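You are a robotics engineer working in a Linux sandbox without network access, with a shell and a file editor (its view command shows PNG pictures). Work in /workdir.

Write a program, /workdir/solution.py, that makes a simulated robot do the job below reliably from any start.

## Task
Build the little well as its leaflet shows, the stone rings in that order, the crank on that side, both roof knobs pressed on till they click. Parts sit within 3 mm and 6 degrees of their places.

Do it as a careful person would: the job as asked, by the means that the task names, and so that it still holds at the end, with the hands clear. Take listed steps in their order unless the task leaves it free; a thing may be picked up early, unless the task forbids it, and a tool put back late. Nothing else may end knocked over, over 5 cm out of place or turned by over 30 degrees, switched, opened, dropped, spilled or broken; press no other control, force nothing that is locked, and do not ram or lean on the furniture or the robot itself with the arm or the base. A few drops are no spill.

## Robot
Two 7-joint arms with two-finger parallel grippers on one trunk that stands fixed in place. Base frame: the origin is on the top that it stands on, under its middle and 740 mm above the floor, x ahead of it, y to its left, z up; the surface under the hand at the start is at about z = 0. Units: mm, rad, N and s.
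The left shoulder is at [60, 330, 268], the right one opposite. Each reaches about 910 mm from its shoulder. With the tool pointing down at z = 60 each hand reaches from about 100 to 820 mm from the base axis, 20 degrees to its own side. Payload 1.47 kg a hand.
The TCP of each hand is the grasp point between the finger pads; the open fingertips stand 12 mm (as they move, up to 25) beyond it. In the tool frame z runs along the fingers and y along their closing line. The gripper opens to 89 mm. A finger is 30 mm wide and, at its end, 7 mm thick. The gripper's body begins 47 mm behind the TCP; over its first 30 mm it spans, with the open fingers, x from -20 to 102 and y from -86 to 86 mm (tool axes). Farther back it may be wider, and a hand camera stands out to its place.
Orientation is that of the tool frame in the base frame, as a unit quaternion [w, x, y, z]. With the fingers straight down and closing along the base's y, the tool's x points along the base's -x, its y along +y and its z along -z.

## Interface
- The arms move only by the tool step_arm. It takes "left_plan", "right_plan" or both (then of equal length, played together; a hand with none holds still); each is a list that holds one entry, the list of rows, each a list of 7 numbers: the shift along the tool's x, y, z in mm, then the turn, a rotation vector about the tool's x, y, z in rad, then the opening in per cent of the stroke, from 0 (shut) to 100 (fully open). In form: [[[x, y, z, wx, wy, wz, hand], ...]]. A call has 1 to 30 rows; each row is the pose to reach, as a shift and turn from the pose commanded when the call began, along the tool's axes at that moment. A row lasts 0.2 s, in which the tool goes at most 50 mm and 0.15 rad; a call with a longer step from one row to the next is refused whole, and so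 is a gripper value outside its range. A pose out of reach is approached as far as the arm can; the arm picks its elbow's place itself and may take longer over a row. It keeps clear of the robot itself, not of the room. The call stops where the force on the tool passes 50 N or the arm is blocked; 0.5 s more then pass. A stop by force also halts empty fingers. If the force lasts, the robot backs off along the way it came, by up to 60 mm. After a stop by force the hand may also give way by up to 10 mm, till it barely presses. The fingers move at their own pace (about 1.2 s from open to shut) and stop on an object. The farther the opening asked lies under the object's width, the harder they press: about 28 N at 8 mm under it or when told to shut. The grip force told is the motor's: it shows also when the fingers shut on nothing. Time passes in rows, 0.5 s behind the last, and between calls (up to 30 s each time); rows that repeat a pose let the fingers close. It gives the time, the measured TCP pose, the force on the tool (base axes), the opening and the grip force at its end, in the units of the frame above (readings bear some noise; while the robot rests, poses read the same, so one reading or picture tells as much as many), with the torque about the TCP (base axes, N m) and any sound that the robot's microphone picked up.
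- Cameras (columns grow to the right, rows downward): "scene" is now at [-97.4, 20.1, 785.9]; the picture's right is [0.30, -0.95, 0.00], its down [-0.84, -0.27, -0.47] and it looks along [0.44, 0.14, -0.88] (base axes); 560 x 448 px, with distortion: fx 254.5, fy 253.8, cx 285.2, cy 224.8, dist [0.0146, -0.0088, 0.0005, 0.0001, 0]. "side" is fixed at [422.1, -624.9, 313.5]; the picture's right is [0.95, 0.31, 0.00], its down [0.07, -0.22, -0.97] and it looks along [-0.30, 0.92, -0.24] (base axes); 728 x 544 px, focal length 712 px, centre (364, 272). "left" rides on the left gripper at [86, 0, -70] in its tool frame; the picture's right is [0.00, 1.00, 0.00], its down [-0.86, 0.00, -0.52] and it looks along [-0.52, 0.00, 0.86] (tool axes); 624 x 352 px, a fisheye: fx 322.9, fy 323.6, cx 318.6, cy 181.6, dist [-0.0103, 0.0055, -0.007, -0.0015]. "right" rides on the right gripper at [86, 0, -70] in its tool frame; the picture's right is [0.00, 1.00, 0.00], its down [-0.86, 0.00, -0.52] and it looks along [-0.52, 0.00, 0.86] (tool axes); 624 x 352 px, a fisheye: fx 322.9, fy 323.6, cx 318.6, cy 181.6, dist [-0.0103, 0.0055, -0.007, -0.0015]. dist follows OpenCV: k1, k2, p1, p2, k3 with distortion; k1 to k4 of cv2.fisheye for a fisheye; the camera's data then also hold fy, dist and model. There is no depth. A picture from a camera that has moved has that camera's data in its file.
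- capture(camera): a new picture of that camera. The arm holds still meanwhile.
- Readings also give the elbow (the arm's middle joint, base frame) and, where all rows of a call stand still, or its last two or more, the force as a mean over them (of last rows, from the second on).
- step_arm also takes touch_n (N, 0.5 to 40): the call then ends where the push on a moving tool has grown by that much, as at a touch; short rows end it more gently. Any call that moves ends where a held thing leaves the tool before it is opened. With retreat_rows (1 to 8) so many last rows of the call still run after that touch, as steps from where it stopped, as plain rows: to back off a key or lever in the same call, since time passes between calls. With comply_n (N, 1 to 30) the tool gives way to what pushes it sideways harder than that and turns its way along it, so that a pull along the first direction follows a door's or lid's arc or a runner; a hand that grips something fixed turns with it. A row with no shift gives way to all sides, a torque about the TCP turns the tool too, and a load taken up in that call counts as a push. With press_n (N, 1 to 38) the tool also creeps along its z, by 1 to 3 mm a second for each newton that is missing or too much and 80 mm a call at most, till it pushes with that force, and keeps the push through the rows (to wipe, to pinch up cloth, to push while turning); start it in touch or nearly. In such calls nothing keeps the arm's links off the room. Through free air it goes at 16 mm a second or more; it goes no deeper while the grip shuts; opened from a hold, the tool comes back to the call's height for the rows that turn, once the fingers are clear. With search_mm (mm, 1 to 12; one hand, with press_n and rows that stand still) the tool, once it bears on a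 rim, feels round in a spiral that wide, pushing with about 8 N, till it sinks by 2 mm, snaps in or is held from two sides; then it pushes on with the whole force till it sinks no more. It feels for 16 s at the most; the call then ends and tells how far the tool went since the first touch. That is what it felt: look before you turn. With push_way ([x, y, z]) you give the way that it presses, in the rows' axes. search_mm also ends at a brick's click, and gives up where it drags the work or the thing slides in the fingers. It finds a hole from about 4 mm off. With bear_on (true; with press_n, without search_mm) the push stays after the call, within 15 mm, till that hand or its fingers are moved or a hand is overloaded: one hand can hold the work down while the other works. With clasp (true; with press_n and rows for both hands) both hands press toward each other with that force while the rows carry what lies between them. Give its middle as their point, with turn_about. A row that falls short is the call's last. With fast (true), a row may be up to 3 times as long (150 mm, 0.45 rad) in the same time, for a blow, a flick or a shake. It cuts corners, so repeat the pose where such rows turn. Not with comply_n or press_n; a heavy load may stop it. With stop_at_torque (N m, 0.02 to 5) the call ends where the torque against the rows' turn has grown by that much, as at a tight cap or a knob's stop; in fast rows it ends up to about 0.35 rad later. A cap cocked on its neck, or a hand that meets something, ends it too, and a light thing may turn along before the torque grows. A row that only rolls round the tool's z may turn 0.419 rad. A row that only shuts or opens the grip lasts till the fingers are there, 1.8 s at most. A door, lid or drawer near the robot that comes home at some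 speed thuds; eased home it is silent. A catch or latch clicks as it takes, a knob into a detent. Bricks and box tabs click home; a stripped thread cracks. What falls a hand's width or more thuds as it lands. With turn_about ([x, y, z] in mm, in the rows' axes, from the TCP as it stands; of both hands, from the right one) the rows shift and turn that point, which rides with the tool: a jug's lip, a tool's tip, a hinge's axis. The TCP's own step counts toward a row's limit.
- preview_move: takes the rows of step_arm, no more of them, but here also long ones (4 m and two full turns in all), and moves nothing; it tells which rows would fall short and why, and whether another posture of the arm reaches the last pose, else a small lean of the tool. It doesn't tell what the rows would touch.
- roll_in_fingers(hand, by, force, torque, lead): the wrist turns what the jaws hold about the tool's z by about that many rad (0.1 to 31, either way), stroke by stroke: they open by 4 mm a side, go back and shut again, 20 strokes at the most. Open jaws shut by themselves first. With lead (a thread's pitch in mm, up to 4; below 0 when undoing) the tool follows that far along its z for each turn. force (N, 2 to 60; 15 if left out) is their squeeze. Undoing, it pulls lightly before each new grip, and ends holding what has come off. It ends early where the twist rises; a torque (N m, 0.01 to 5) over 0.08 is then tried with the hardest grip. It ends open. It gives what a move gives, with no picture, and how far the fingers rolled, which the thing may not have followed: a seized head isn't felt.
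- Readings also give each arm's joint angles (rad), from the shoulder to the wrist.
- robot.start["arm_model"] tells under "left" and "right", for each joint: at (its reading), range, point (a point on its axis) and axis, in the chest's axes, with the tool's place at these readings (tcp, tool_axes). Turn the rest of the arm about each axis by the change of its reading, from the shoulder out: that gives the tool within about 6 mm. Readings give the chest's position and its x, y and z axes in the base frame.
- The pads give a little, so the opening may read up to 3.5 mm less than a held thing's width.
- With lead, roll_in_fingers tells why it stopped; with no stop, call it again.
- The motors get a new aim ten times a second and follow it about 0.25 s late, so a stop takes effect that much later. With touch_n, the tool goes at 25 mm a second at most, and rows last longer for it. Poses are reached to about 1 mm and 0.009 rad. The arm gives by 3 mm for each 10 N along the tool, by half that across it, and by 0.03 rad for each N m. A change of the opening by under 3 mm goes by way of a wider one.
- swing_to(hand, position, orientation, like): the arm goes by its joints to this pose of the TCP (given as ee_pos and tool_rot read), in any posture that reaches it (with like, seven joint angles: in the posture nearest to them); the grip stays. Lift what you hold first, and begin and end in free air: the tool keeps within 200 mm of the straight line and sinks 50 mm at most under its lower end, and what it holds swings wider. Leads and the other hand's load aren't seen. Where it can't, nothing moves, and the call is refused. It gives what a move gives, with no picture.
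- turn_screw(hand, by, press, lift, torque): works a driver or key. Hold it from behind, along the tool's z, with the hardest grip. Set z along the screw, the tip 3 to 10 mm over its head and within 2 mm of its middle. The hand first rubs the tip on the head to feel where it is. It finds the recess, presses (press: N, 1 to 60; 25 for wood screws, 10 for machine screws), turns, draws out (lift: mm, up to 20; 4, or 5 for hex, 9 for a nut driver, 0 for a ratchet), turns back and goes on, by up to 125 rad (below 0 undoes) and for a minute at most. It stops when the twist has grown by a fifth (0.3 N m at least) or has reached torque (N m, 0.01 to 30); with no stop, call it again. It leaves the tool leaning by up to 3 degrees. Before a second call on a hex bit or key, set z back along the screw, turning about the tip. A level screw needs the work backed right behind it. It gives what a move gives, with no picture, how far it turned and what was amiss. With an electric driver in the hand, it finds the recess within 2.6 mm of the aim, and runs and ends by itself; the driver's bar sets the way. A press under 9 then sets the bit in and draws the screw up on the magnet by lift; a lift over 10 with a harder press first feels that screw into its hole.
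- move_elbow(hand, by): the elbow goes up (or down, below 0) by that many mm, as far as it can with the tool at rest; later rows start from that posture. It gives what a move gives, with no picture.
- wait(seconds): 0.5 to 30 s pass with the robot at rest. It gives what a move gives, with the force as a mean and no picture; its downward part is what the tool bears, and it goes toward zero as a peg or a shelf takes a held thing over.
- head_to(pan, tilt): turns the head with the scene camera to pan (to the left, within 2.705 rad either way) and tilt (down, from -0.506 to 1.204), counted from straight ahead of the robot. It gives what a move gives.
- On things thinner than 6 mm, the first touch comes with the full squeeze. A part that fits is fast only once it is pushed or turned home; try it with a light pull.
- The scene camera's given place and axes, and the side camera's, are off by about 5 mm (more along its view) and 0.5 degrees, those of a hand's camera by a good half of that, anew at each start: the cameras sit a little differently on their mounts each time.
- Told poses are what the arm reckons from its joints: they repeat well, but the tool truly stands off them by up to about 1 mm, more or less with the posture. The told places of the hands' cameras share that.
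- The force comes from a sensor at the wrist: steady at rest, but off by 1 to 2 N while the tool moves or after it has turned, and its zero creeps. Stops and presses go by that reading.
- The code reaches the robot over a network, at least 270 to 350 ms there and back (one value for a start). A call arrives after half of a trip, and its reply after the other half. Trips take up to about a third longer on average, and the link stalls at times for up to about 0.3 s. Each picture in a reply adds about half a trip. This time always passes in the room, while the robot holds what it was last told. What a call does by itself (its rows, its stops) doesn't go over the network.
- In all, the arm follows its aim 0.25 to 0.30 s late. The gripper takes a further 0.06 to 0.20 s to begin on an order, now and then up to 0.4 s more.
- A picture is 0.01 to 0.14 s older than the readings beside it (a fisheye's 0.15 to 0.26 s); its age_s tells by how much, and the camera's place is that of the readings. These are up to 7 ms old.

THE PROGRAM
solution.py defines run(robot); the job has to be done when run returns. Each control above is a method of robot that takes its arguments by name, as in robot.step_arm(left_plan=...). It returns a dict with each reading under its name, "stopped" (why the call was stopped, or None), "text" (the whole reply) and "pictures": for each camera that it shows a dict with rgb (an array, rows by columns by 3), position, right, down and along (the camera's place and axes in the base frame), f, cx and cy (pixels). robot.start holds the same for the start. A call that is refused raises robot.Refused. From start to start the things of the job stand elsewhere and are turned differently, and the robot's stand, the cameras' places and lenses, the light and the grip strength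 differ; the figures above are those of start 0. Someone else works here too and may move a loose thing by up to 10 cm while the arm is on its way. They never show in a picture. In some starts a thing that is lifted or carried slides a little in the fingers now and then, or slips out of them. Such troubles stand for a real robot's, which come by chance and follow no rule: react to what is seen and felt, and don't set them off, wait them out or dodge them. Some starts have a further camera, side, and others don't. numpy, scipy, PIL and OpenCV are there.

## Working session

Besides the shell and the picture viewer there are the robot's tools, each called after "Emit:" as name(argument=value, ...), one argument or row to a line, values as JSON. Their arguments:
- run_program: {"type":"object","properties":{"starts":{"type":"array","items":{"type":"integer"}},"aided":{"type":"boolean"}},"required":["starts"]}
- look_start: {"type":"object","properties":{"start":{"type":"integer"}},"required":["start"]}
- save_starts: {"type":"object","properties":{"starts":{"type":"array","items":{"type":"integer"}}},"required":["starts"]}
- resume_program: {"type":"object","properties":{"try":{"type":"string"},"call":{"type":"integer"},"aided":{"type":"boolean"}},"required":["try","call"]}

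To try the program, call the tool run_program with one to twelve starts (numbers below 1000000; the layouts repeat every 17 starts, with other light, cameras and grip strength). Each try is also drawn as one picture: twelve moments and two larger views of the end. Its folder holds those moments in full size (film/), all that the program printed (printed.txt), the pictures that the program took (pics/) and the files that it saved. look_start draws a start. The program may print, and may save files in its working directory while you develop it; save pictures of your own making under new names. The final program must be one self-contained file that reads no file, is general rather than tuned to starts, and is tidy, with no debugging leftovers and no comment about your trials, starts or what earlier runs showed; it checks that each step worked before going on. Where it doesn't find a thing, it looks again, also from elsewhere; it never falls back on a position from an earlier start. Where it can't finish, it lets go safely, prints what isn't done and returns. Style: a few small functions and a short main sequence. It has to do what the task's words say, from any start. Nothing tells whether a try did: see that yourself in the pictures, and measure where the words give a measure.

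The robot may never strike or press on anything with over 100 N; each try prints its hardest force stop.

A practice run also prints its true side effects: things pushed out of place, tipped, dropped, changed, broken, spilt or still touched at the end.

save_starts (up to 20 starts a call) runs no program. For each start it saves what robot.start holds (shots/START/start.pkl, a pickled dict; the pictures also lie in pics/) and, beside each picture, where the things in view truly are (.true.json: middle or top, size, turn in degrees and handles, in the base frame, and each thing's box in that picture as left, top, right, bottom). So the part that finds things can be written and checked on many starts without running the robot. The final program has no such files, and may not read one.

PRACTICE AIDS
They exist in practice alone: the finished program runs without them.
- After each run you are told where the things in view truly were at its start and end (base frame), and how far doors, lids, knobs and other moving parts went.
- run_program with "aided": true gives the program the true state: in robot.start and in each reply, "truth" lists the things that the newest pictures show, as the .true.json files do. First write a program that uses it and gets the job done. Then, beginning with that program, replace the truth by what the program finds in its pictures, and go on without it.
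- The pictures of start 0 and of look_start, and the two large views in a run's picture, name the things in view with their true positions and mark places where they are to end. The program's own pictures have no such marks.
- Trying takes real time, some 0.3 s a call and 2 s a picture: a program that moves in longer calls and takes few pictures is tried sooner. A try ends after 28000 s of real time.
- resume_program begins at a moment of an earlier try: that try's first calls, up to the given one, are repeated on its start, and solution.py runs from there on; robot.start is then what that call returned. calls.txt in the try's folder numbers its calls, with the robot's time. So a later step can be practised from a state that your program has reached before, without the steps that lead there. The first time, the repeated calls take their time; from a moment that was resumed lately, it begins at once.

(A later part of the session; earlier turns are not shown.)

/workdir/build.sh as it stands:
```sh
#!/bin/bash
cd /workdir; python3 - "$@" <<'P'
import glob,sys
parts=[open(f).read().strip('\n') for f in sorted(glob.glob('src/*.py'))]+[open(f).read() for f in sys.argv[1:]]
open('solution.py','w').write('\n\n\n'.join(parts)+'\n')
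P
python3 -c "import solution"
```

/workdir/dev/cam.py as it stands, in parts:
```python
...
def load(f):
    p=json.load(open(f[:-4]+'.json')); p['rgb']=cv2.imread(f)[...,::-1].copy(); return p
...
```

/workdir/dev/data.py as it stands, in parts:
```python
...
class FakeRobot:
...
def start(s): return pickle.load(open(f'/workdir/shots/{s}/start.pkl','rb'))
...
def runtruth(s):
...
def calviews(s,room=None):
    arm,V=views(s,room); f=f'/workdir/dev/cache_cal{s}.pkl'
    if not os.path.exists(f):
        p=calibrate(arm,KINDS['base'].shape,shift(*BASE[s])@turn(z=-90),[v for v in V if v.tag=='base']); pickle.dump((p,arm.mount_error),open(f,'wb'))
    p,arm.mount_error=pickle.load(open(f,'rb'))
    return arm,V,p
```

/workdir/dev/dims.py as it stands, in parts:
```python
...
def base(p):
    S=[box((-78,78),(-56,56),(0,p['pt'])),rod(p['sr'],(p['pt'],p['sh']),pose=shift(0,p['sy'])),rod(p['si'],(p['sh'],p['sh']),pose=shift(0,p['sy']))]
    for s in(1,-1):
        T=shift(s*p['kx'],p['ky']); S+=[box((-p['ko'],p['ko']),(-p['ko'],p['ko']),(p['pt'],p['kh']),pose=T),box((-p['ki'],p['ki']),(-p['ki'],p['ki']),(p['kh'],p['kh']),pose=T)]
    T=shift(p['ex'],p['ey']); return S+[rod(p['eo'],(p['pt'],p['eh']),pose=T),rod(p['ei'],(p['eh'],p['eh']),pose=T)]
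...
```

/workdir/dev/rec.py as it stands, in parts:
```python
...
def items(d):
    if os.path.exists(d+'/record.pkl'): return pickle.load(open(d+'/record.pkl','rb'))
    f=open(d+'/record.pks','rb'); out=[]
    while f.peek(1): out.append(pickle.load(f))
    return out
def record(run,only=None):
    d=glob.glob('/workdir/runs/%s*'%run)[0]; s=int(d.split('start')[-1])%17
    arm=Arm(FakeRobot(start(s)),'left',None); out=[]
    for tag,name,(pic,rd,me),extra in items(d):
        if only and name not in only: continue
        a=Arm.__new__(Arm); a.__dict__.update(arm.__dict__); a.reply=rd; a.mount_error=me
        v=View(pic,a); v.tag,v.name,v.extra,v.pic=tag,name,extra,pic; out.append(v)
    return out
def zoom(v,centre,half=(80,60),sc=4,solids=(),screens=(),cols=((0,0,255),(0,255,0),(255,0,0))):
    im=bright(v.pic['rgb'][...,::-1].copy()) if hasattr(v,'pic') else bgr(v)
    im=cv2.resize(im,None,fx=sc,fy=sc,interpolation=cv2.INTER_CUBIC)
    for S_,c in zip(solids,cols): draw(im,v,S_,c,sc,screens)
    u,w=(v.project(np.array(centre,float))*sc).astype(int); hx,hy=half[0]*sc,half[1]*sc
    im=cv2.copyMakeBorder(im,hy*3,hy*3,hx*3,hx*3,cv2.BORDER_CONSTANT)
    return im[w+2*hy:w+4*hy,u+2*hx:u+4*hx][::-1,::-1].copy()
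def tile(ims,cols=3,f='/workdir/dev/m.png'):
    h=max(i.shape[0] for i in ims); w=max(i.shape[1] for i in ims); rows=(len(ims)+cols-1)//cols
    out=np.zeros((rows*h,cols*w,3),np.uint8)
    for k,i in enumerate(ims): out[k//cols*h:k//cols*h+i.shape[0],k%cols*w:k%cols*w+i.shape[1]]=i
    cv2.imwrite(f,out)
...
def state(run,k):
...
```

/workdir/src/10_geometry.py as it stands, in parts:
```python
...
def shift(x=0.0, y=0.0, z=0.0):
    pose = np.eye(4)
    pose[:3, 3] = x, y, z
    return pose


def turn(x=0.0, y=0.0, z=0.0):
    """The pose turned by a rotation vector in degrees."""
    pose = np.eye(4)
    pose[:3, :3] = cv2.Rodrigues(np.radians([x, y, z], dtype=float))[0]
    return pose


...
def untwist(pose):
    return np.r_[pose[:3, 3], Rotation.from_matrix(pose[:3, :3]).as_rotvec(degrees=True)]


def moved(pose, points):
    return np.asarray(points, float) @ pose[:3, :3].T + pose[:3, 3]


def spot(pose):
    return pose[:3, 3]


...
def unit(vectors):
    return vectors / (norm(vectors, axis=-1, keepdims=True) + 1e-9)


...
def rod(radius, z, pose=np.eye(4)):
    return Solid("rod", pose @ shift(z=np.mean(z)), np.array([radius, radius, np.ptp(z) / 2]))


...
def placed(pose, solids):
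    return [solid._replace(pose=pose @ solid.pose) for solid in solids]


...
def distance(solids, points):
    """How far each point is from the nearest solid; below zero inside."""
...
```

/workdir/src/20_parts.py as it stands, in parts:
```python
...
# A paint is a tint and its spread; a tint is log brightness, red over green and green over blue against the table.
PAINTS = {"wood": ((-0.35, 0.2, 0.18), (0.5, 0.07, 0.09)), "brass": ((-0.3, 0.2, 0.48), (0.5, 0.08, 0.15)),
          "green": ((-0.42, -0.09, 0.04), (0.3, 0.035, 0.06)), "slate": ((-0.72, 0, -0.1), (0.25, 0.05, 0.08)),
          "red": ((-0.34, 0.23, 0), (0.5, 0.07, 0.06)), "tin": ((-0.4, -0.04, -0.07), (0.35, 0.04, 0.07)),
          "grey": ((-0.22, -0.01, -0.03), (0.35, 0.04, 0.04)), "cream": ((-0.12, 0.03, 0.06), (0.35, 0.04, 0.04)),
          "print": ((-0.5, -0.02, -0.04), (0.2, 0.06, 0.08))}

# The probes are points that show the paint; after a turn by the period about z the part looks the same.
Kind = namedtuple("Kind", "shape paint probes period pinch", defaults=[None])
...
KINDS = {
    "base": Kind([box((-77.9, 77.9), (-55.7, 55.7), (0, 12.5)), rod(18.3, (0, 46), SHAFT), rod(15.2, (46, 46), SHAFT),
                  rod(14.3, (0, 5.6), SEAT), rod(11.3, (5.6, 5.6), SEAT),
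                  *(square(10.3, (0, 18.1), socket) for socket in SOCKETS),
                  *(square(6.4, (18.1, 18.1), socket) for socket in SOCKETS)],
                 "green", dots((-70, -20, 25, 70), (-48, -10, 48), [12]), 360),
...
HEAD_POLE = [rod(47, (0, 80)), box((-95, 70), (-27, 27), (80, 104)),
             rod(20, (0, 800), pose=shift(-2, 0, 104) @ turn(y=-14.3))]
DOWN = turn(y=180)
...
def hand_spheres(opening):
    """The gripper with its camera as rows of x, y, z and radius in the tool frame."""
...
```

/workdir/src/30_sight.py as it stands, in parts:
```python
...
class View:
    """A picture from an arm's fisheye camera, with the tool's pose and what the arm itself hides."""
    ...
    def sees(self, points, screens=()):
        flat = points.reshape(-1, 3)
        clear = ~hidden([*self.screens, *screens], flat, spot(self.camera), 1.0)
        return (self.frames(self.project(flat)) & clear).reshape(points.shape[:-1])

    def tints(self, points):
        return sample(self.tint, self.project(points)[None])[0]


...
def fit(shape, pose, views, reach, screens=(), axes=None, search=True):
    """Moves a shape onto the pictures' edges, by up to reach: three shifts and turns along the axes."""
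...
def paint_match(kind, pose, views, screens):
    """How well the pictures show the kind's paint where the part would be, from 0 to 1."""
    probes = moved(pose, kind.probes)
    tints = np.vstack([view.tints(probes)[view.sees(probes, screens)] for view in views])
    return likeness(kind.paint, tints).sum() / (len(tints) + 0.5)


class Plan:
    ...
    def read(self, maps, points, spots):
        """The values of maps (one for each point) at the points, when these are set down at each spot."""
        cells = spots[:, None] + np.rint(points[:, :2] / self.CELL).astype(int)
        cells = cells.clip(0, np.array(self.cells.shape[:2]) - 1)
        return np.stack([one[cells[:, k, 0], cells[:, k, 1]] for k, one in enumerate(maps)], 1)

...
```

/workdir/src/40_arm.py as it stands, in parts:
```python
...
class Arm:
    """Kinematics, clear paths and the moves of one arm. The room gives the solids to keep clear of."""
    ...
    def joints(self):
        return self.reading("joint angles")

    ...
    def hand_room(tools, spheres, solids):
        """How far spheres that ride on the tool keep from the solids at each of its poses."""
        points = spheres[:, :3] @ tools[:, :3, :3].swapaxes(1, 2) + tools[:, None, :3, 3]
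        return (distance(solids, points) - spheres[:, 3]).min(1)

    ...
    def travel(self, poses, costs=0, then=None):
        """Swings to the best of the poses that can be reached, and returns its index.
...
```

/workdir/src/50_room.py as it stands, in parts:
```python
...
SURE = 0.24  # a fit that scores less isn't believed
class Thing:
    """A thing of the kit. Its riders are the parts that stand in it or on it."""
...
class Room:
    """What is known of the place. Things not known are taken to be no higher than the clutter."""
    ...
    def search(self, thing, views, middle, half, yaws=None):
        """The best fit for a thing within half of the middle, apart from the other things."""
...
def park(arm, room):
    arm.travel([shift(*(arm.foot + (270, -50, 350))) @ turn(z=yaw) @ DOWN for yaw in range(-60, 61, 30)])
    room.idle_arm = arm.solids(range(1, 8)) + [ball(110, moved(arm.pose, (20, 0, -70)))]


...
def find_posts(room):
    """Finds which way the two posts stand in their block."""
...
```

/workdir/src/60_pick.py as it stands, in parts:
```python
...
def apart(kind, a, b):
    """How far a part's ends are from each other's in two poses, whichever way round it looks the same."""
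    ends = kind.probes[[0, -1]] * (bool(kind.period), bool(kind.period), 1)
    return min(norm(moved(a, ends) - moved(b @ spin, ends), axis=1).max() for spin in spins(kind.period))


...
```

```bash
cd /workdir/dev; cat > v5.py <<'E'
from rec import *
V=record('019_start19',['cream ring'])
arm,room,steps=state('019_start19',1)
for v in (V[1],V[3]):
    j=v.arm.joints[None]; arm.grip=67; T=v.tool
    print(T[:3].round(2)); h=hand_spheres(67); h=h[h[:,3]>9]; P=moved(T,h[:,:3])
    body=arm.body(j)[0]; L=arm.spheres[:,0]; r=arm.spheres[:,4]
    for p,hh in zip(P,h):
        d=norm(body[L<4]-p,axis=1)-r[L<4]-hh[3]
        if min(d.min(),distance(arm.column,p)-hh[3])<75: print(hh,p,'col %.0f'%(distance(arm.column,p)-hh[3]),'link %d %.0f'%(L[d.argmin()],d.min()))
    for p,l,rr in zip(body,L,r):
        if l>3:
            d=norm(body[L<3]-p,axis=1)-r[L<3]-rr; print(l,p,'%.0f'%d.min(),'col %.0f'%(distance(arm.column,p)-rr))
E
python3 v5.py; grep -il "meet the robot" ../runs/*/printed.txt ../runs/*/log.txt 2>/dev/null; grep -h "meet the robot" ../runs/00[3-6]*/printed.txt | cut -c1-260 | head -30
```

```text
[[  0.42  -0.87  -0.26 171.9 ]
 [ -0.74  -0.5    0.46 299.2 ]
 [ -0.53  -0.    -0.85 105.4 ]]
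[ -6.    53.5  -35.81  10.  ] [132.42 260.49 138.92] col 41 link 1 45
[  6.    53.5  -35.81  10.  ] [137.51 251.67 132.57] col 50 link 1 57
[ -5.    69.47 -64.43  11.  ] [126.55 238.65 162.67] col 52 link 1 52
[  5.    69.47 -64.43  11.  ] [130.78 231.3  157.38] col 61 link 1 61
[  0.  30. -74.  26.] [165.4  250.28 168.17] col 56 link 1 56
[   0.   28. -105.   32.] [175.3  237.05 194.48] col 66 link 1 68
[  0.   8. -74.  26.] [184.46 261.25 168.18] col 66 link 1 66
[-47.   8. -92.  18.] [169.3  287.54 208.33] col 50 link 1 50
[-47.  -8. -92.  18.] [183.16 295.53 208.34] col 61 link 1 60
4.0 [-37.54 438.04 539.62] 57 col 305
4.0 [ 11.11 403.88 530.22] 47 col 284
4.0 [ 59.76 369.71 520.83] 61 col 273
4.0 [ 20.36 305.36 515.17] 55 col 270
4.0 [ 46.64 291.63 488.32] 56 col 243
4.0 [ 72.92 277.9  461.48] 58 col 217
5.0 [112.34 257.3  421.21] 69 col 185
5.0 [129.24 218.78 380.72] 65 col 158
5.0 [146.14 180.26 340.24] 69 col 146
6.0 [186.72 229.04 354.36] 86 col 147
6.0 [211.86 207.52 335.  ] 106 col 154
6.0 [236.99 186.   315.65] 130 col 169
6.0 [227.22 202.88 284.21] 112 col 138
6.0 [217.98 218.84 254.46] 98 col 110
6.0 [208.74 234.81 224.72] 85 col 86
[[  0.88  -0.26  -0.4  170.3 ]
 [ -0.23  -0.97   0.11 302.7 ]
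 [ -0.41  -0.    -0.91  28.7 ]]
[ -6.    53.5  -35.81  10.  ] [165.47 248.57  63.73] col 73 link 1 111
[  0.  30. -74.  26.] [192.02 265.77  96.08] col 71 link 1 89
[  0.   8. -74.  26.] [197.7  287.02  96.11] col 69 link 1 86
[-47.   8. -92.  18.] [163.49 296.11 131.89] col 41 link 1 48
[  0. -30. -74.  26.] [207.5  323.74  96.15] col 72 link 1 89
[  0.  -8. -74.  26.] [201.82 302.48  96.13] col 69 link 1 87
[-47.  -8. -92.  18.] [167.61 311.57 131.9 ] col 42 link 1 48
4.0 [ -1.22 398.06 562.21] 57 col 317
4.0 [ 49.88 385.94 532.81] 41 col 285
4.0 [100.98 373.82 503.42] 50 col 256
4.0 [ 88.5  299.22 501.09] 42 col 256
4.0 [106.73 297.28 465.54] 42 col 221
4.0 [124.95 295.34 429.98] 43 col 186
5.0 [152.29 292.43 376.65] 48 col 144
5.0 [170.85 262.9  329.84] 41 col 112
5.0 [189.41 233.36 283.02] 47 col 99
6.0 [201.52 297.18 285.51] 54 col 84
6.0 [234.84 286.65 269.75] 87 col 104
6.0 [268.16 276.13 254.  ] 120 col 130
6.0 [253.46 280.1  220.28] 108 col 109
6.0 [239.56 283.86 188.37] 94 col 93
6.0 [225.67 287.62 156.47] 79 col 78
../runs/002_start0/printed.txt
../runs/004_start16/printed.txt
104 180 15 left hand would fall short: row 1 (row 1: the arm would meet the robot's body; short by 12.0 mm and 0.017 rad; no clear posture reaches the last pose from here; it does with the tool turned by [-0.175, 0.192, 0.052] rad about the base axes)
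104 90 15 left hand would fall short: row 1 (row 1: the arm would meet the robot's body; short by 54.0 mm and 0.244 rad; no clear posture reaches the last pose from here)
104 90 30 left hand would fall short: row 1 (row 1: the arm would meet the robot's body; short by 51.0 mm and 0.262 rad; no clear posture reaches the last pose from here)
104 0 15 left hand would fall short: row 1 (row 1: the arm would meet the robot's body; short by 44.0 mm and 0.401 rad; no clear posture reaches the last pose from here; it does with the tool turned by [0.0, 0.524, 0.0] rad about the base axes)
104 0 30 left hand would fall short: row 1 (row 1: the arm would meet the robot's body; short by 27.0 mm and 0.262 rad; no clear posture reaches the last pose from here; it does with the tool turned by [0.0, 0.262, 0.0] rad about the base axes)
130 90 15 left hand would fall short: row 1 (row 1: the arm would meet the robot's body; short by 22.0 mm and 0.105 rad; no clear posture reaches the last pose from here; it does with the tool turned by [0.0, 0.524, 0.0] rad about the base axes)
130 90 30 left hand would fall short: row 1 (row 1: the arm would meet the robot's body; short by 15.0 mm and 0.07 rad; no clear posture reaches the last pose from here; it does with the tool turned by [0.0, 0.262, 0.0] rad about the base axes)
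130 0 15 left hand would fall short: row 1 (row 1: the arm would meet the robot's body; short by 29.0 mm and 0.297 rad; no clear posture reaches the last pose from here; it does with the tool turned by [0.0, 0.262, 0.0] rad about the base axes)
160 0 0 left hand would fall short: row 1 (row 1: the arm would meet the robot's body; short by 33.0 mm and 0.332 rad; no clear posture reaches the last pose from here; it does with the tool turned by [0.0, 0.262, 0.0] rad about the base axes)
[38, 95, 25] 180 left hand would fall short: row 1 (row 1: the arm would meet the robot's body; short by 10.0 mm and 0.0 rad; no clear posture reaches the last pose from here)
[38, 95, 25] 90 left hand would fall short: row 1 (row 1: the arm would meet the robot's body; short by 5.0 mm and 0.017 rad; no clear posture reaches the last pose from here; it does with the tool turned by [-0.262, 0.0, 0.0] rad about the base axes)
[38, 95, 25] 0 left hand would fall short: row 1 (row 1: the arm would meet the robot's body; short by 7.0 mm and 0.052 rad; no clear posture reaches the last pose from here)
```

View /workdir/runs/019_start19/film.png

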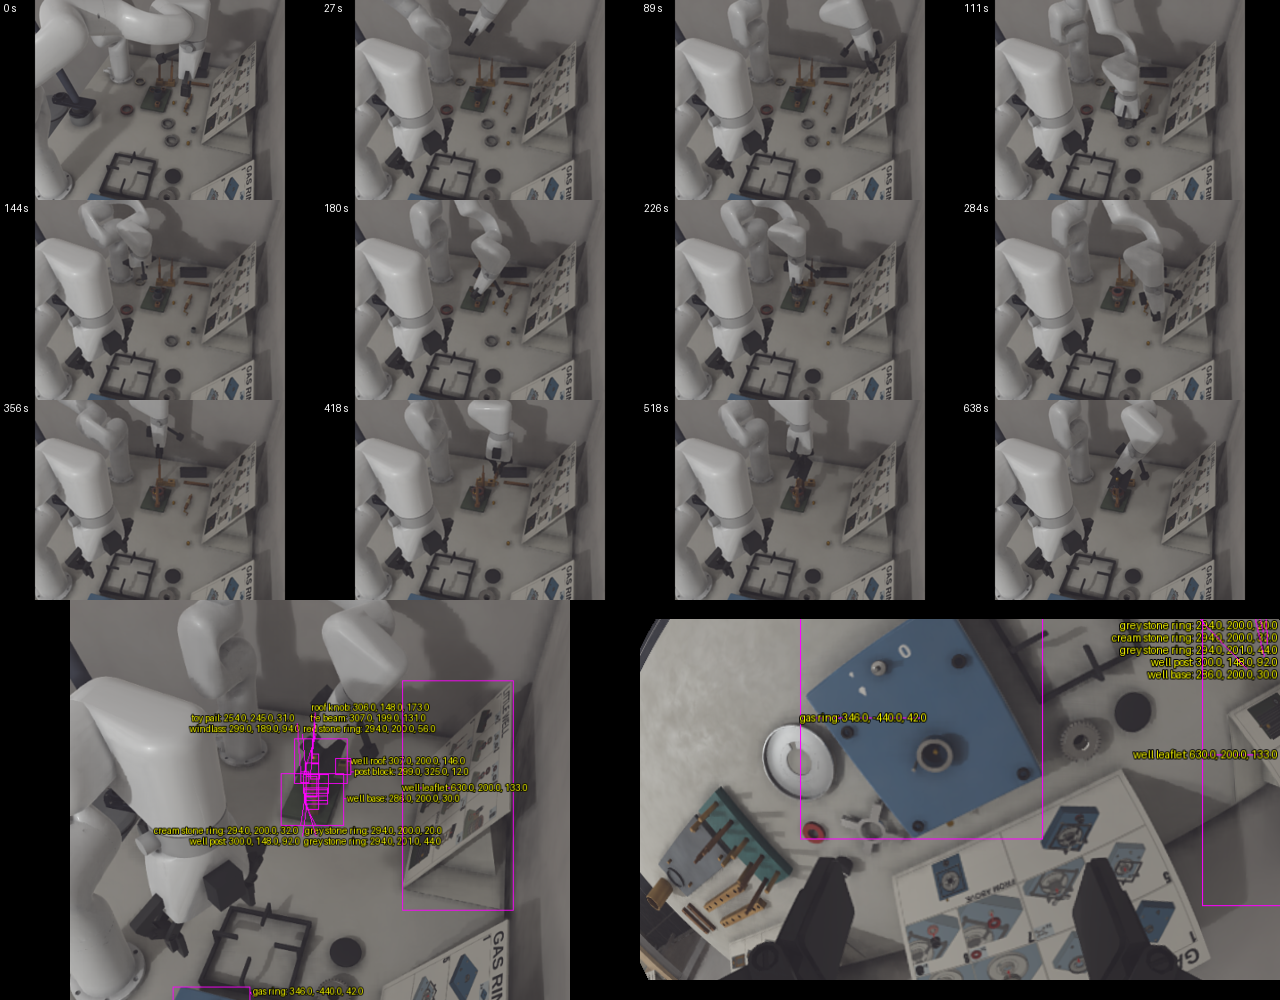

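```bash
cd /workdir; cat > dev/t_probe.py <<'E'
import pickle
def log(*a): pass
def run(robot):
    room = Room(); arm = Arm(robot, "left", room); room.wall = 900
    park(Arm(robot, "right", room), room)
    dice = np.random.default_rng(1); out = []
    for yaw0 in (120, 180, 240):
      arm.travel([shift(330, 250, 330) @ turn(z=yaw0) @ DOWN])
      for k in range(150):
        pole = k % 3 == 2
        phi = dice.uniform(10, 80) if pole else dice.uniform(-85, 30)
        frame = shift(*((0, 0, 0) if pole else arm.foot)) @ turn(z=phi)
        z = dice.choice([12, 25, 60, 100, 140]); lean = dice.choice([0, 8, 16, 24, 32]); yaw = yaw0 + dice.uniform(-100, 100)
        R = turn(z=yaw) @ turn(y=lean * (1 if np.cos(np.radians(yaw - phi)) > 0 else -1)) @ DOWN
        a = shift(*moved(frame, (290, 0, z))) @ R; b = shift(*moved(frame, (50, 0, z))) @ R
        grip = float(dice.choice([17, 33, 76]))
        rows = [[*s[:3].tolist(), *np.radians(s[3:]).tolist(), grip] for s in (untwist(inv(arm.aim) @ p) for p in (a, b))]
        try: r = robot.preview_move(left_plan=[rows])
        except robot.Refused as e: r = {'text': 'REFUSED ' + str(e)}
        out.append((pole, a, b, grip, {x: y for x, y in r.items() if x != 'pictures'}))
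        if k < 4: print(r.keys(), r['text'][:400])
    pickle.dump(out, open('probe.pkl', 'wb'))
E
./build.sh dev/t_probe.py
```

```text
(no output)
```

Emit:
run_program(
  starts=[1],
  aided=true,
)

```text
start 1: the program ran to its end; ended at 158 s after 454 calls; force stops 0; side effects: none; picture: runs/021_start1/film.png
truly, at the start (base frame, mm): grey stone ring middle [269.0, 329.0, 6.0], turned 140.0 degrees; cream stone ring middle [81.0, 432.0, 6.0], turned -8.0 degrees; grey stone ring middle [398.0, 460.0, 6.0], turned -7.0 degrees; red stone ring middle [126.0, 646.0, 6.0], turned -107.0 degrees; well post middle [271.0, 723.0, 84.0], turned 176.0 degrees; well post middle [331.0, 719.0, 84.0], turned 176.0 degrees; windlass middle [429.0, 578.0, 6.0], turned -62.0 degrees; tie beam middle [257.0, 842.0, 5.0], turned 13.0 degrees; well roof middle [419.0, 812.0, 18.0], turned 8.0 degrees; toy pail middle [384.0, 322.0, 17.0], turned -105.0 degrees; roof knob middle [431.0, 704.0, 9.0], turned 125.0 degrees; roof knob middle [500.0, 475.0, 9.0], turned 139.0 degrees; gas ring middle [346.0, -40.0, 42.0], turned -90.0 degrees; burner crown middle [456.0, 125.0, 11.0], turned -20.0 degrees; pan support middle [301.0, 175.0, 25.0], turned 92.0 degrees; gas ring leaflet middle [630.0, -40.0, 133.0], turned -90.0 degrees
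truly, at the end (base frame, mm): grey stone ring middle [269.0, 329.0, 6.0], turned 140.0 degrees; cream stone ring middle [81.0, 432.0, 6.0], turned -8.0 degrees; grey stone ring middle [398.0, 460.0, 6.0], turned -7.0 degrees; red stone ring middle [126.0, 646.0, 6.0], turned -107.0 degrees; well post middle [271.0, 723.0, 84.0], turned 176.0 degrees; well post middle [331.0, 719.0, 84.0], turned 176.0 degrees; windlass middle [429.0, 578.0, 6.0], turned -62.0 degrees; tie beam middle [257.0, 842.0, 5.0], turned 13.0 degrees; well roof middle [419.0, 812.0, 18.0], turned 8.0 degrees; toy pail middle [384.0, 322.0, 17.0], turned -105.0 degrees; roof knob middle [431.0, 704.0, 9.0], turned 125.0 degrees; roof knob middle [500.0, 475.0, 9.0], turned 139.0 degrees; tall peg middle [370.0, -443.0, 62.0], turned 90.0 degrees; tall peg middle [282.0, -443.0, 62.0], turned 90.0 degrees; short peg middle [326.0, -443.0, 41.0], turned 90.0 degrees; pan support middle [301.0, 175.0, 25.0], turned 92.0 degrees
(['stopped', 'text', 'left hand would fall short', 'truth', 'pictures']) left hand would fall short: row 2 (row 2: the arm would meet the robot's body; short by 27.0 mm and 0.0 rad; no clear posture reaches the last pose from here; it does with the tool turned by [-0.105, 0.244, 0.0] rad about the base axes)
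dict_keys(['stopped', 'text', 'left hand would fall short', 'truth', 'pictures']) left hand would fall short: row 2 (row 2: the arm would meet the robot's body; short by 50.0 mm and 0.0 rad; no clear posture reaches the last pose from here)
dict_keys(['stopped', 'text', 'left hand would fall short', 'truth', 'pictures']) left hand would fall short: row 2 (row 2: the arm would meet the robot's body; short by 72.0 mm and 0.0 rad; no clear posture reaches the last pose from here)
dict_keys(['stopped', 'text', 'left hand would fall short', 'truth', 'pictures']) left hand would fall short: row 2 (row 2: joint 4 at its end (1 is at the shoulder); short by 117.0 mm and 0.0 rad; no clear posture reaches the last pose from here)
dict_keys(['stopped', 'text', 'left hand would fall short', 'truth', 'pictures']) left hand would fall short: row 1, 2 (row 1: joint 2, 4 at its end (1 is at the shoulder); short by 89.0 mm and 0.14 rad; no clear posture reaches the last pose from here)
dict_keys(['stopped', 'text', 'left hand would fall short', 'truth', 'pictures']) left hand would fall short: row 2 (row 2: the arm would meet the robot's body; short by 78.0 mm and 0.0 rad; no clear posture reaches the last pose from here)
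dict_keys(['stopped', 'text', 'left hand would fall short', 'truth', 'pictures']) left hand would fall short: row 2 (row 2: the arm would meet the robot's body; short by 80.0 mm and 0.0 rad; no clear posture reaches the last pose from here)
dict_keys(['stopped', 'text', 'left hand would fall short', 'truth', 'pictures']) left hand would fall short: row 2 (row 2: the arm would meet the robot's body; short by 86.0 mm and 0.0 rad; no clear posture reaches the last pose from here)
dict_keys(['stopped', 'text', 'left hand would fall short', 'truth', 'pictures']) left hand would fall short: row 2 (row 2: the arm would meet the robot's body; short by 25.0 mm and 0.0 rad; no clear posture reaches the last pose from here)
dict_keys(['stopped', 'text', 'left hand would fall short', 'truth', 'pictures']) left hand would fall short: row 2 (row 2: the arm would meet the robot's body; short by 108.0 mm and 0.0 rad; no clear posture reaches the last pose from here)
```

```bash
cd /workdir; ./build.sh dev/log.py
```

```text
(no output)
```

```bash
cd /workdir; cd dev; cat > v6.py <<'E'
from rec import *
P=pickle.load(open('../runs/021_start1/probe.pkl','rb')); out=[]
import collections; C=collections.Counter()
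for pole,a,b,grip,r in P:
    t=r['text']; m=re.search(r"short: row 2 \(row 2: the arm would meet the robot's body; short by ([\d.]+) mm and ([\d.]+) rad; (.*)\)",t)
    C[re.sub(r'[-\d.]+','#',t)[:130]]+=1
    if m and float(m[2])<0.01:
        d=unit(spot(a)-spot(b)); out.append((pole,shift(*d*float(m[1]))@b,grip))
for k,v in C.most_common(12): print(v,k)
pickle.dump(out,open('boundary.pkl','wb'))
arm=Arm(FakeRobot(start(1)),'left',Room())
for pole in (0,1):
  for g in (17,33,76):
    T=np.array([t for p,t,gg in out if p==pole and gg==g]); body=HEAD_POLE if pole else arm.column+[rod(50,(0,300),shift(*arm.foot))]
    for op in (g*.888,88.8):
        c=arm.hand_room(T,hand_spheres(op),body); print(pole,g,op,len(T),np.percentile(c,[0,10,30,50,70,90,100]))
E
python3 v6.py
```

```text
289 left hand would fall short: row # (row #: the arm would meet the robot's body; short by # mm and # rad; no clear posture reaches t
65 left hand would fall short: row # (row #: joint # at its end (# is at the shoulder); short by # mm and # rad; no clear posture rea
43 left hand would fall short: row #, # (row #: the arm would meet the robot's body; short by # mm and # rad; no clear posture reache
16 every row is in reach
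16 left hand would fall short: row # (row #: joint #, # at its end (# is at the shoulder); short by # mm and # rad; no clear posture 
14 left hand would fall short: row #, # (row #: joint #, # at its end (# is at the shoulder); short by # mm and # rad; no clear postu
5 left hand would fall short: row #, # (row #: the arm would meet the robot's body; short by # mm and # rad; another posture of the 
1 left hand would fall short: row #, # (row #: joint #, # at its end (# is at the shoulder); short by # mm and # rad; another postur
1 left hand would fall short: row #, # (row #: joint # at its end (# is at the shoulder); short by # mm and # rad; no clear posture 
0 17 15.096 73 [ -2.24  10.08  18.52  31.26  41.46  51.6  152.89]
0 17 88.8 73 [ -2.14  14.71  17.77  21.1   25.77  35.88 149.2 ]
0 33 29.304000000000002 72 [ -6.13  10.41  20.09  30.41  37.56  46.34 114.97]
0 33 88.8 72 [ -3.18   8.7   15.    19.11  24.99  35.41 114.97]
0 76 67.488 73 [-3.49  9.01 16.8  21.34 25.58 33.75 52.49]
0 76 88.8 73 [-2.81  9.55 16.18 18.53 21.69 31.33 45.51]
1 17 15.096 26 [-20.02 -16.71 -12.45  -5.1   -1.82  11.17  16.73]
1 17 88.8 26 [-18.45 -15.18 -12.86  -9.79  -6.54  -0.56   4.54]
1 33 29.304000000000002 27 [-20.84 -17.24 -12.82  -5.     7.15   9.84  13.64]
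1 33 88.8 27 [-20.63 -16.33 -12.53  -8.25  -0.37   0.5    3.99]
1 76 67.488 18 [-21.53 -17.66 -10.77  -5.77   0.48   4.94   9.5 ]
1 76 88.8 18 [-21.53 -15.78 -14.07  -5.86   2.95   3.82   5.08]
```

```bash
cd /workdir/dev; cat > v7.py <<'E'
from rec import *
out=pickle.load(open('boundary.pkl','rb')); arm=Arm(FakeRobot(start(1)),'left',Room())
T=np.array([t for p,t,g in out if not p]); T=np.array([shift(*-arm.foot)@t for t in T])
h=hand_spheres(88.8); col=[rod(50,(0,300))]
P=h[:,:3]@T[:,:3,:3].swapaxes(1,2)+T[:,None,:3,3]; D=distance(col,P)-h[:,3]
k=D.argmin(1); d=D.min(1); z=P[np.arange(len(T)),k,2]
keep=d<60
for kk in sorted(set(k%37 if 0 else k)):
    m=(k==kk)&keep
    if m.sum()>2: print(h[kk],m.sum(),np.percentile(d[m],[0,25,50,75,100]).round())
for lo in range(0,300,30):
    m=(z>=lo)&(z<lo+30)&keep
    if m.sum(): print('z',lo,m.sum(),np.percentile(d[m],[0,25,50,75,100]).round())
T=T[keep]
# fit a few spheres
def model(x,T):
    s=x[:-2].reshape(-1,4); s=np.vstack([s,s*(1,-1,1,1)]); P=s[:,:3]@T[:,:3,:3].swapaxes(1,2)+T[:,None,:3,3]
    r=norm(P[...,:2],axis=-1)-50-x[-2]*np.clip((150-P[...,2])/150,0,1)-x[-1]*np.clip((P[...,2]-150)/100,0,1)
    return (r-s[:,3]).min(1)
x0=np.r_[0,50,5,25, 0,70,-65,30, -47,0,-92,35, 88,0,-80,35, 0,0,-135,60, 0,0]
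f=least_squares(lambda x:np.r_[model(x,T),(x-x0)*0.05],x0,loss='soft_l1',f_scale=2)
print(f.x[:-2].reshape(-1,4).round(),f.x[-2:],np.percentile(model(f.x,T),[0,5,25,50,75,95,100]))
V=record('019_start19',['cream ring']); print(model(f.x,np.array([shift(*-arm.foot)@v.tool for v in V[:5]])))
E
python3 v7.py
```

```text
[-15.    44.4   12.01   0.  ] 9 [11. 18. 21. 23. 30.]
[-15.    51.4   12.01   0.  ] 20 [12. 20. 28. 33. 36.]
[15.   51.4  12.01  0.  ] 3 [23. 24. 25. 25. 25.]
[ -5.    78.41 -70.75  11.  ] 19 [ 9. 18. 22. 31. 51.]
[  5.    78.41 -70.75  11.  ] 9 [16. 19. 20. 21. 30.]
[-47.   8. -92.  18.] 22 [ 2. 10. 17. 20. 28.]
[ 88.   4. -80.  21.] 9 [10. 19. 26. 46. 58.]
[-15.   -44.4   12.01   0.  ] 7 [18. 21. 25. 28. 36.]
[-15.   -51.4   12.01   0.  ] 19 [11. 21. 25. 32. 42.]
[ 15.   -51.4   12.01   0.  ] 10 [12. 18. 20. 21. 25.]
[ -6.   -64.4  -42.99  10.  ] 4 [23. 23. 24. 27. 33.]
[ -5.   -78.41 -70.75  11.  ] 18 [13. 15. 17. 21. 46.]
[  5.   -78.41 -70.75  11.  ] 12 [14. 16. 20. 22. 46.]
[-47.  -8. -92.  18.] 24 [ 4. 13. 17. 27. 56.]
[ 88.  -4. -80.  21.] 21 [11. 17. 23. 28. 53.]
z 0 21 [11. 20. 25. 30. 35.]
z 30 17 [17. 29. 32. 35. 42.]
z 60 8 [14. 31. 32. 34. 46.]
z 90 36 [ 8. 19. 23. 33. 53.]
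z 120 46 [15. 21. 23. 27. 58.]
z 150 28 [11. 16. 18. 21. 34.]
z 180 21 [10. 15. 17. 19. 52.]
z 210 22 [ 4. 11. 16. 17. 22.]
z 240 13 [ 2. 10. 14. 21. 27.]
[[  -5.   51.    1.   34.]
 [   1.   73.  -67.   40.]
 [ -43.    9. -114.   49.]
 [ 117.    4. -116.   44.]
 [  -0.    0. -135.   60.]] [ 11.1  -13.25] [-18.19 -11.05  -3.55   0.08   3.26  10.17  30.66]
[-2.56 -3.01 31.48 22.48 22.23]
```

```bash
cd /workdir/dev; cat > v8.py <<'E'
from rec import *
import collections
R=collections.defaultdict(list)
def add(s,v,T):
    allsol=[(k,P,placed(P,KINDS[k].shape)) for k in T for P in T[k]]
    for k,P,sol in allsol:
        others=[x for kk,PP,ss in allsol if PP is not P for x in ss]+HEAD_POLE
        pr=moved(P,KINDS[k].probes); ok=v.sees(pr,others)
        if ok.mean()>0.7:
            f=fit(KINDS[k].shape,P,[v],(5,5,0,0,0,1),others)
            if f.score>0.3: t=np.median(v.tints(moved(f.pose,KINDS[k].probes)[ok]),0); R[k].append((s,*t,norm(spot(v.camera)-spot(P))))
for s in [*range(17),*range(100,120)]:
    st=start(s); arm=Arm(FakeRobot(st),'left',Room()); add(s,View(st['pictures']['left'],arm),runtruth(s%17))
for s in range(17):
    arm,V,p=calviews(s)
    for v in V: add(s+0.5,v,runtruth(s))
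pickle.dump(dict(R),open('tints.pkl','wb'))
for k,r in R.items():
    r=np.array(r); print(k,len(r),'model',PAINTS[KINDS[k].paint]); print(np.percentile(r[:,1:4],[0,5,50,95,100],axis=0).T)
E
time python3 v8.py
```

```text
grey ring 134 model ((-0.22, -0.01, -0.03), (0.35, 0.04, 0.04))
[[-0.63 -0.53 -0.33 -0.17 -0.13]
 [-0.02 -0.01 -0.    0.01  0.02]
 [-0.06 -0.05 -0.03 -0.02 -0.01]]
red ring 64 model ((-0.34, 0.23, 0), (0.5, 0.07, 0.06))
[[-0.74 -0.64 -0.47 -0.28 -0.26]
 [ 0.16  0.2   0.23  0.25  0.26]
 [-0.07 -0.06 -0.02  0.01  0.02]]
windlass 93 model ((-0.35, 0.2, 0.18), (0.5, 0.07, 0.09))
[[-0.6  -0.53 -0.38 -0.17 -0.13]
 [ 0.16  0.17  0.21  0.24  0.25]
 [ 0.06  0.08  0.14  0.2   0.22]]
beam 95 model ((-0.35, 0.2, 0.18), (0.5, 0.07, 0.09))
[[-0.72 -0.59 -0.41 -0.28 -0.19]
 [ 0.18  0.19  0.22  0.24  0.25]
 [ 0.08  0.1   0.16  0.21  0.23]]
knob 161 model ((-0.3, 0.2, 0.48), (0.5, 0.08, 0.15))
[[-0.66 -0.6  -0.47 -0.31 -0.23]
 [ 0.17  0.18  0.2   0.21  0.23]
 [ 0.28  0.3   0.41  0.55  0.6 ]]
leaflet 115 model ((-0.5, -0.02, -0.04), (0.2, 0.06, 0.08))
[[-0.88 -0.82 -0.68 -0.47 -0.26]
 [-0.07 -0.04 -0.02  0.    0.02]
 [-0.11 -0.09 -0.05 -0.01  0.01]]
cream ring 68 model ((-0.12, 0.03, 0.06), (0.35, 0.04, 0.04))
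[[-0.55 -0.44 -0.3  -0.06  0.  ]
 [ 0.02  0.02  0.04  0.05  0.05]
 [ 0.02  0.03  0.05  0.07  0.08]]
post 134 model ((-0.35, 0.2, 0.18), (0.5, 0.07, 0.09))
[[-0.87 -0.76 -0.53 -0.36 -0.28]
 [ 0.13  0.15  0.2   0.25  0.26]
 [-0.05  0.01  0.11  0.22  0.24]]
roof 65 model ((-0.72, 0, -0.1), (0.25, 0.05, 0.08))
[[-1.09 -1.01 -0.83 -0.7  -0.65]
 [-0.02 -0.02  0.01  0.03  0.04]
 [-0.18 -0.16 -0.13 -0.09 -0.09]]
pail 82 model ((-0.4, -0.04, -0.07), (0.35, 0.04, 0.07))
[[-0.95 -0.83 -0.42 -0.25 -0.16]
 [-0.05 -0.04 -0.03 -0.01  0.  ]
 [-0.17 -0.13 -0.06 -0.04 -0.03]]
block 69 model ((-0.35, 0.2, 0.18), (0.5, 0.07, 0.09))
[[-0.61 -0.54 -0.39 -0.26 -0.22]
 [ 0.16  0.17  0.19  0.21  0.22]
 [ 0.11  0.13  0.23  0.29  0.3 ]]
base 75 model ((-0.42, -0.09, 0.04), (0.3, 0.035, 0.06))
[[-0.78 -0.69 -0.56 -0.49 -0.42]
 [-0.1  -0.09 -0.07 -0.06 -0.04]
 [-0.02  0.01  0.03  0.07  0.08]]
real	1m54.048s
user	3m16.193s
sys	0m2.697s
```

```bash
cd /workdir; python3 - <<'E'
s=open('src/20_parts.py').read()
a=s.index('PAINTS = {'); b=s.index('# The probes are')
s=s[:a]+'''PAINTS = {"wood": ((-0.43, 0.2, 0.16), (0.5, 0.07, 0.11)), "brass": ((-0.46, 0.2, 0.44), (0.5, 0.07, 0.17)),
          "green": ((-0.58, -0.07, 0.03), (0.3, 0.04, 0.06)), "slate": ((-0.85, 0.01, -0.13), (0.3, 0.05, 0.07)),
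          "red": ((-0.47, 0.23, -0.02), (0.5, 0.07, 0.07)), "tin": ((-0.5, -0.03, -0.08), (0.4, 0.04, 0.07)),
          "grey": ((-0.35, 0, -0.03), (0.35, 0.04, 0.04)), "cream": ((-0.28, 0.04, 0.05), (0.35, 0.04, 0.04)),
          "print": ((-0.66, -0.02, -0.05), (0.3, 0.06, 0.08))}

'''+s[b:]
open('src/20_parts.py','w').write(s)
E
./build.sh dev/log.py; cd dev; cat > v9.py <<'E'
from data import *
import sys
names=("block","roof", "beam", "windlass", "red ring", "cream ring", "grey ring", "grey ring", "knob", "knob", "pail")
for s in map(int,sys.argv[1:]):
    room=Room(); arm,V,bp=calviews(s,room); T=runtruth(s); SV=[v for v in V if v.tag not in('base','leaflet')]
    room.base.pose=bp; x,y,_=spot(bp); out=[]
    for n in names:
        t=room.block if n=='block' else Thing(n)
        if n!='block': room.parts.append(t)
        f=room.search(t,SV,(x,y),(360,420)); err=min(apart(t.kind,f.pose,P) for P in T[n]) if f.score else -1
        out.append('%s %.2f%s'%(n[:4],f.score,'' if 0<=err<6 else '(%.0f!)'%err))
        if f.score>SURE/2: t.pose=f.pose
        if n=='block': room.views=SV; find_posts(room)
    false=[]
    for n in dict.fromkeys(names):
        f=room.search(Thing(n),SV,(x,y),(360,420))
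        if f.score>0.15: false.append('%s %.2f@%.0f,%.0f'%(n[:4],f.score,*spot(f.pose)[:2]))
    print(s,' '.join(out),'| FALSE',*false,flush=True)
E
export OMP_NUM_THREADS=1 OPENBLAS_NUM_THREADS=1; (python3 v9.py 0 2 4 6 8 10 12 14 16 > o1.txt &  python3 v9.py 1 3 5 7 9 11 13 15 > o2.txt; wait); sort -n o1.txt o2.txt
```

```text
0 bloc 0.36 roof 0.51 beam 0.58 wind 0.46 red  0.55 crea 0.51 grey 0.59 grey 0.51 knob 0.46 knob 0.44 pail 0.29 | FALSE grey 0.19@409,-215 pail 0.19@316,-203
1 bloc 0.33 roof 0.45 beam 0.55 wind 0.41 red  0.58 crea 0.58 grey 0.59 grey 0.58 knob 0.52 knob 0.52 pail 0.30 | FALSE grey 0.19@465,237 knob 0.15@306,718 pail 0.21@374,245
2 bloc 0.26 roof 0.33 beam 0.41 wind 0.30 red  0.51 crea 0.48 grey 0.46 grey 0.40 knob 0.40 knob 0.34 pail 0.23(7!) | FALSE grey 0.19@458,-159 pail 0.18@222,-175
3 bloc 0.40 roof 0.55 beam 0.55 wind 0.42 red  0.52 crea 0.50 grey 0.57 grey 0.53 knob 0.52 knob 0.48 pail 0.36 | FALSE crea 0.15@592,-21 grey 0.16@537,-245 pail 0.22@316,-205
4 bloc 0.35 roof 0.43 beam 0.67 wind 0.49 red  0.58 crea 0.59 grey 0.63 grey 0.61 knob 0.63 knob 0.52 pail 0.28 | FALSE crea 0.18@665,476 grey 0.19@454,-170 pail 0.19@364,-153
5 bloc 0.36 roof 0.45 beam 0.62 wind 0.46 red  0.57 crea 0.49 grey 0.62 grey 0.53 knob 0.52 knob 0.52 pail 0.26 | FALSE bloc 0.20@377,225 grey 0.19@617,467 pail 0.21@367,-153
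6 bloc 0.31 roof 0.49 beam 0.50 wind 0.14(81!) red  0.61 crea 0.44 grey 0.57 grey 0.52 knob 0.57 knob 0.48 pail 0.25 | FALSE roof 0.17@268,-167 grey 0.18@409,-211 pail 0.16@317,-201
7 bloc 0.29 roof 0.38 beam 0.52 wind 0.37 red  0.41 crea 0.51 grey 0.56 grey 0.51 knob 0.45 knob 0.42 pail 0.30 | FALSE roof 0.18@270,377 grey 0.15@409,-213 knob 0.29@581,337 pail 0.20@317,-202
8 bloc 0.41 roof 0.55 beam 0.59 wind 0.47 red  0.42 crea 0.57 grey 0.65 grey 0.61 knob 0.58 knob 0.58 pail 0.30 | FALSE roof 0.17@566,9 grey 0.39@409,14 pail 0.23@366,-155
9 bloc 0.41 roof 0.46 beam 0.59 wind 0.49 red  0.60 crea 0.50 grey 0.59 grey 0.58 knob 0.52 knob 0.18(387!) pail 0.26 | FALSE roof 0.28@515,58 grey 0.20@410,-211 pail 0.22@173,-223
10 bloc 0.36 roof 0.53 beam 0.57 wind 0.43 red  0.54 crea 0.43 grey 0.58 grey 0.58 knob 0.52 knob 0.50 pail 0.29 | FALSE grey 0.18@459,-162 knob 0.18@227,372 pail 0.19@373,-153
11 bloc 0.36 roof 0.47 beam 0.64 wind 0.43 red  0.53 crea 0.50 grey 0.63 grey 0.61 knob 0.56 knob 0.55 pail 0.27 | FALSE grey 0.21@460,-163 pail 0.22@367,-154
12 bloc 0.35 roof 0.45 beam 0.62 wind 0.43 red  0.54 crea 0.47 grey 0.57 grey 0.44 knob 0.50 knob 0.45 pail 0.30 | FALSE pail 0.19@367,-154
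13 bloc 0.39 roof 0.51 beam 0.65 wind 0.47 red  0.52 crea 0.56 grey 0.58 grey 0.51 knob 0.58 knob 0.55 pail 0.26 | FALSE roof 0.15@319,-118 beam 0.16@272,307 grey 0.18@462,-163 knob 0.18@598,66 pail 0.20@562,61
14 bloc 0.27 roof 0.42 beam 0.50 wind 0.38 red  0.45 crea 0.46 grey 0.51 grey 0.41 knob 0.49 knob 0.41 pail 0.24 | FALSE grey 0.19@462,-112 knob 0.23@627,407 pail 0.17@440,-143
15 bloc 0.27 roof 0.35 beam 0.32 wind 0.33 red  0.38 crea 0.33 grey 0.46 grey 0.32 knob 0.44 knob 0.29 pail 0.24 | FALSE roof 0.18@567,58 grey 0.17@458,-163 pail 0.17@223,-176
16 bloc 0.25 roof 0.45 beam 0.49 wind 0.31 red  0.45 crea 0.36 grey 0.53 grey 0.44 knob 0.40 knob 0.32 pail 0.30 | FALSE knob 0.15@543,2 pail 0.19@316,-203
```

```bash
cd /workdir/dev; cat > v10.py <<'E'
from rec import *
ims=[]
for run in ('018','019_start19'):
    for v in record(run,['pail']):
        if v.tag in('hover','between','gripped','check'):
            P=v.extra[-1] if v.tag!='check' else v.extra[0]
            f=fit(KINDS['pail'].shape,P,[v],(2,2,0,0,0,10)); pm=paint_match(KINDS['pail'],f.pose,[v],())
            print(run,v.tag,'%.2f %.2f'%(f.score,pm),v.tints(moved(f.pose,KINDS['pail'].probes)).T[0])
            sc=4 if v.tag in('between','gripped') else 7; h=(int(160/sc),int(160/sc))
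            if v.tag!='gripped': ims+=[zoom(v,moved(P,(0,0,16)),h,sc),zoom(v,moved(P,(0,0,16)),h,sc,[placed(f.pose,KINDS['pail'].shape)])]
tile(ims[:16],4)
E
python3 v10.py
```

```text
018 hover 0.41 0.54 [-0.27 -0.19 -0.23 -0.83 -0.28 -0.91 -0.34 -0.92]
018 between 0.38 0.58 [-0.22 -0.23 -0.21 -0.23 -0.29 -0.49 -0.18 -1.02]
018 check 0.33 0.49 [-0.76 -0.55 -0.74 -0.62 -0.77 -1.03 -0.61 -0.89]
018 check 0.26 0.00 [-0.7  -0.3  -0.62 -0.3  -0.33 -0.29 -0.31 -0.3 ]
019_start19 hover 0.42 0.50 [-0.94 -0.52 -1.04 -1.03 -0.46 -0.57 -0.58 -0.99]
019_start19 between 0.40 0.63 [-0.68 -0.78 -0.54 -0.96 -0.5  -0.65 -0.53 -0.55]
019_start19 gripped 0.39 0.45 [-0.79 -0.91 -0.63 -1.04 -0.52 -0.8  -0.56 -0.74]
019_start19 check 0.50 0.33 [-0.74 -0.84 -0.05 -0.83 -0.73  0.08 -0.63 -0.52]
019_start19 check 0.42 0.37 [-0.88 -0.79 -0.53 -0.87 -0.4  -0.85 -0.69 -0.58]
```

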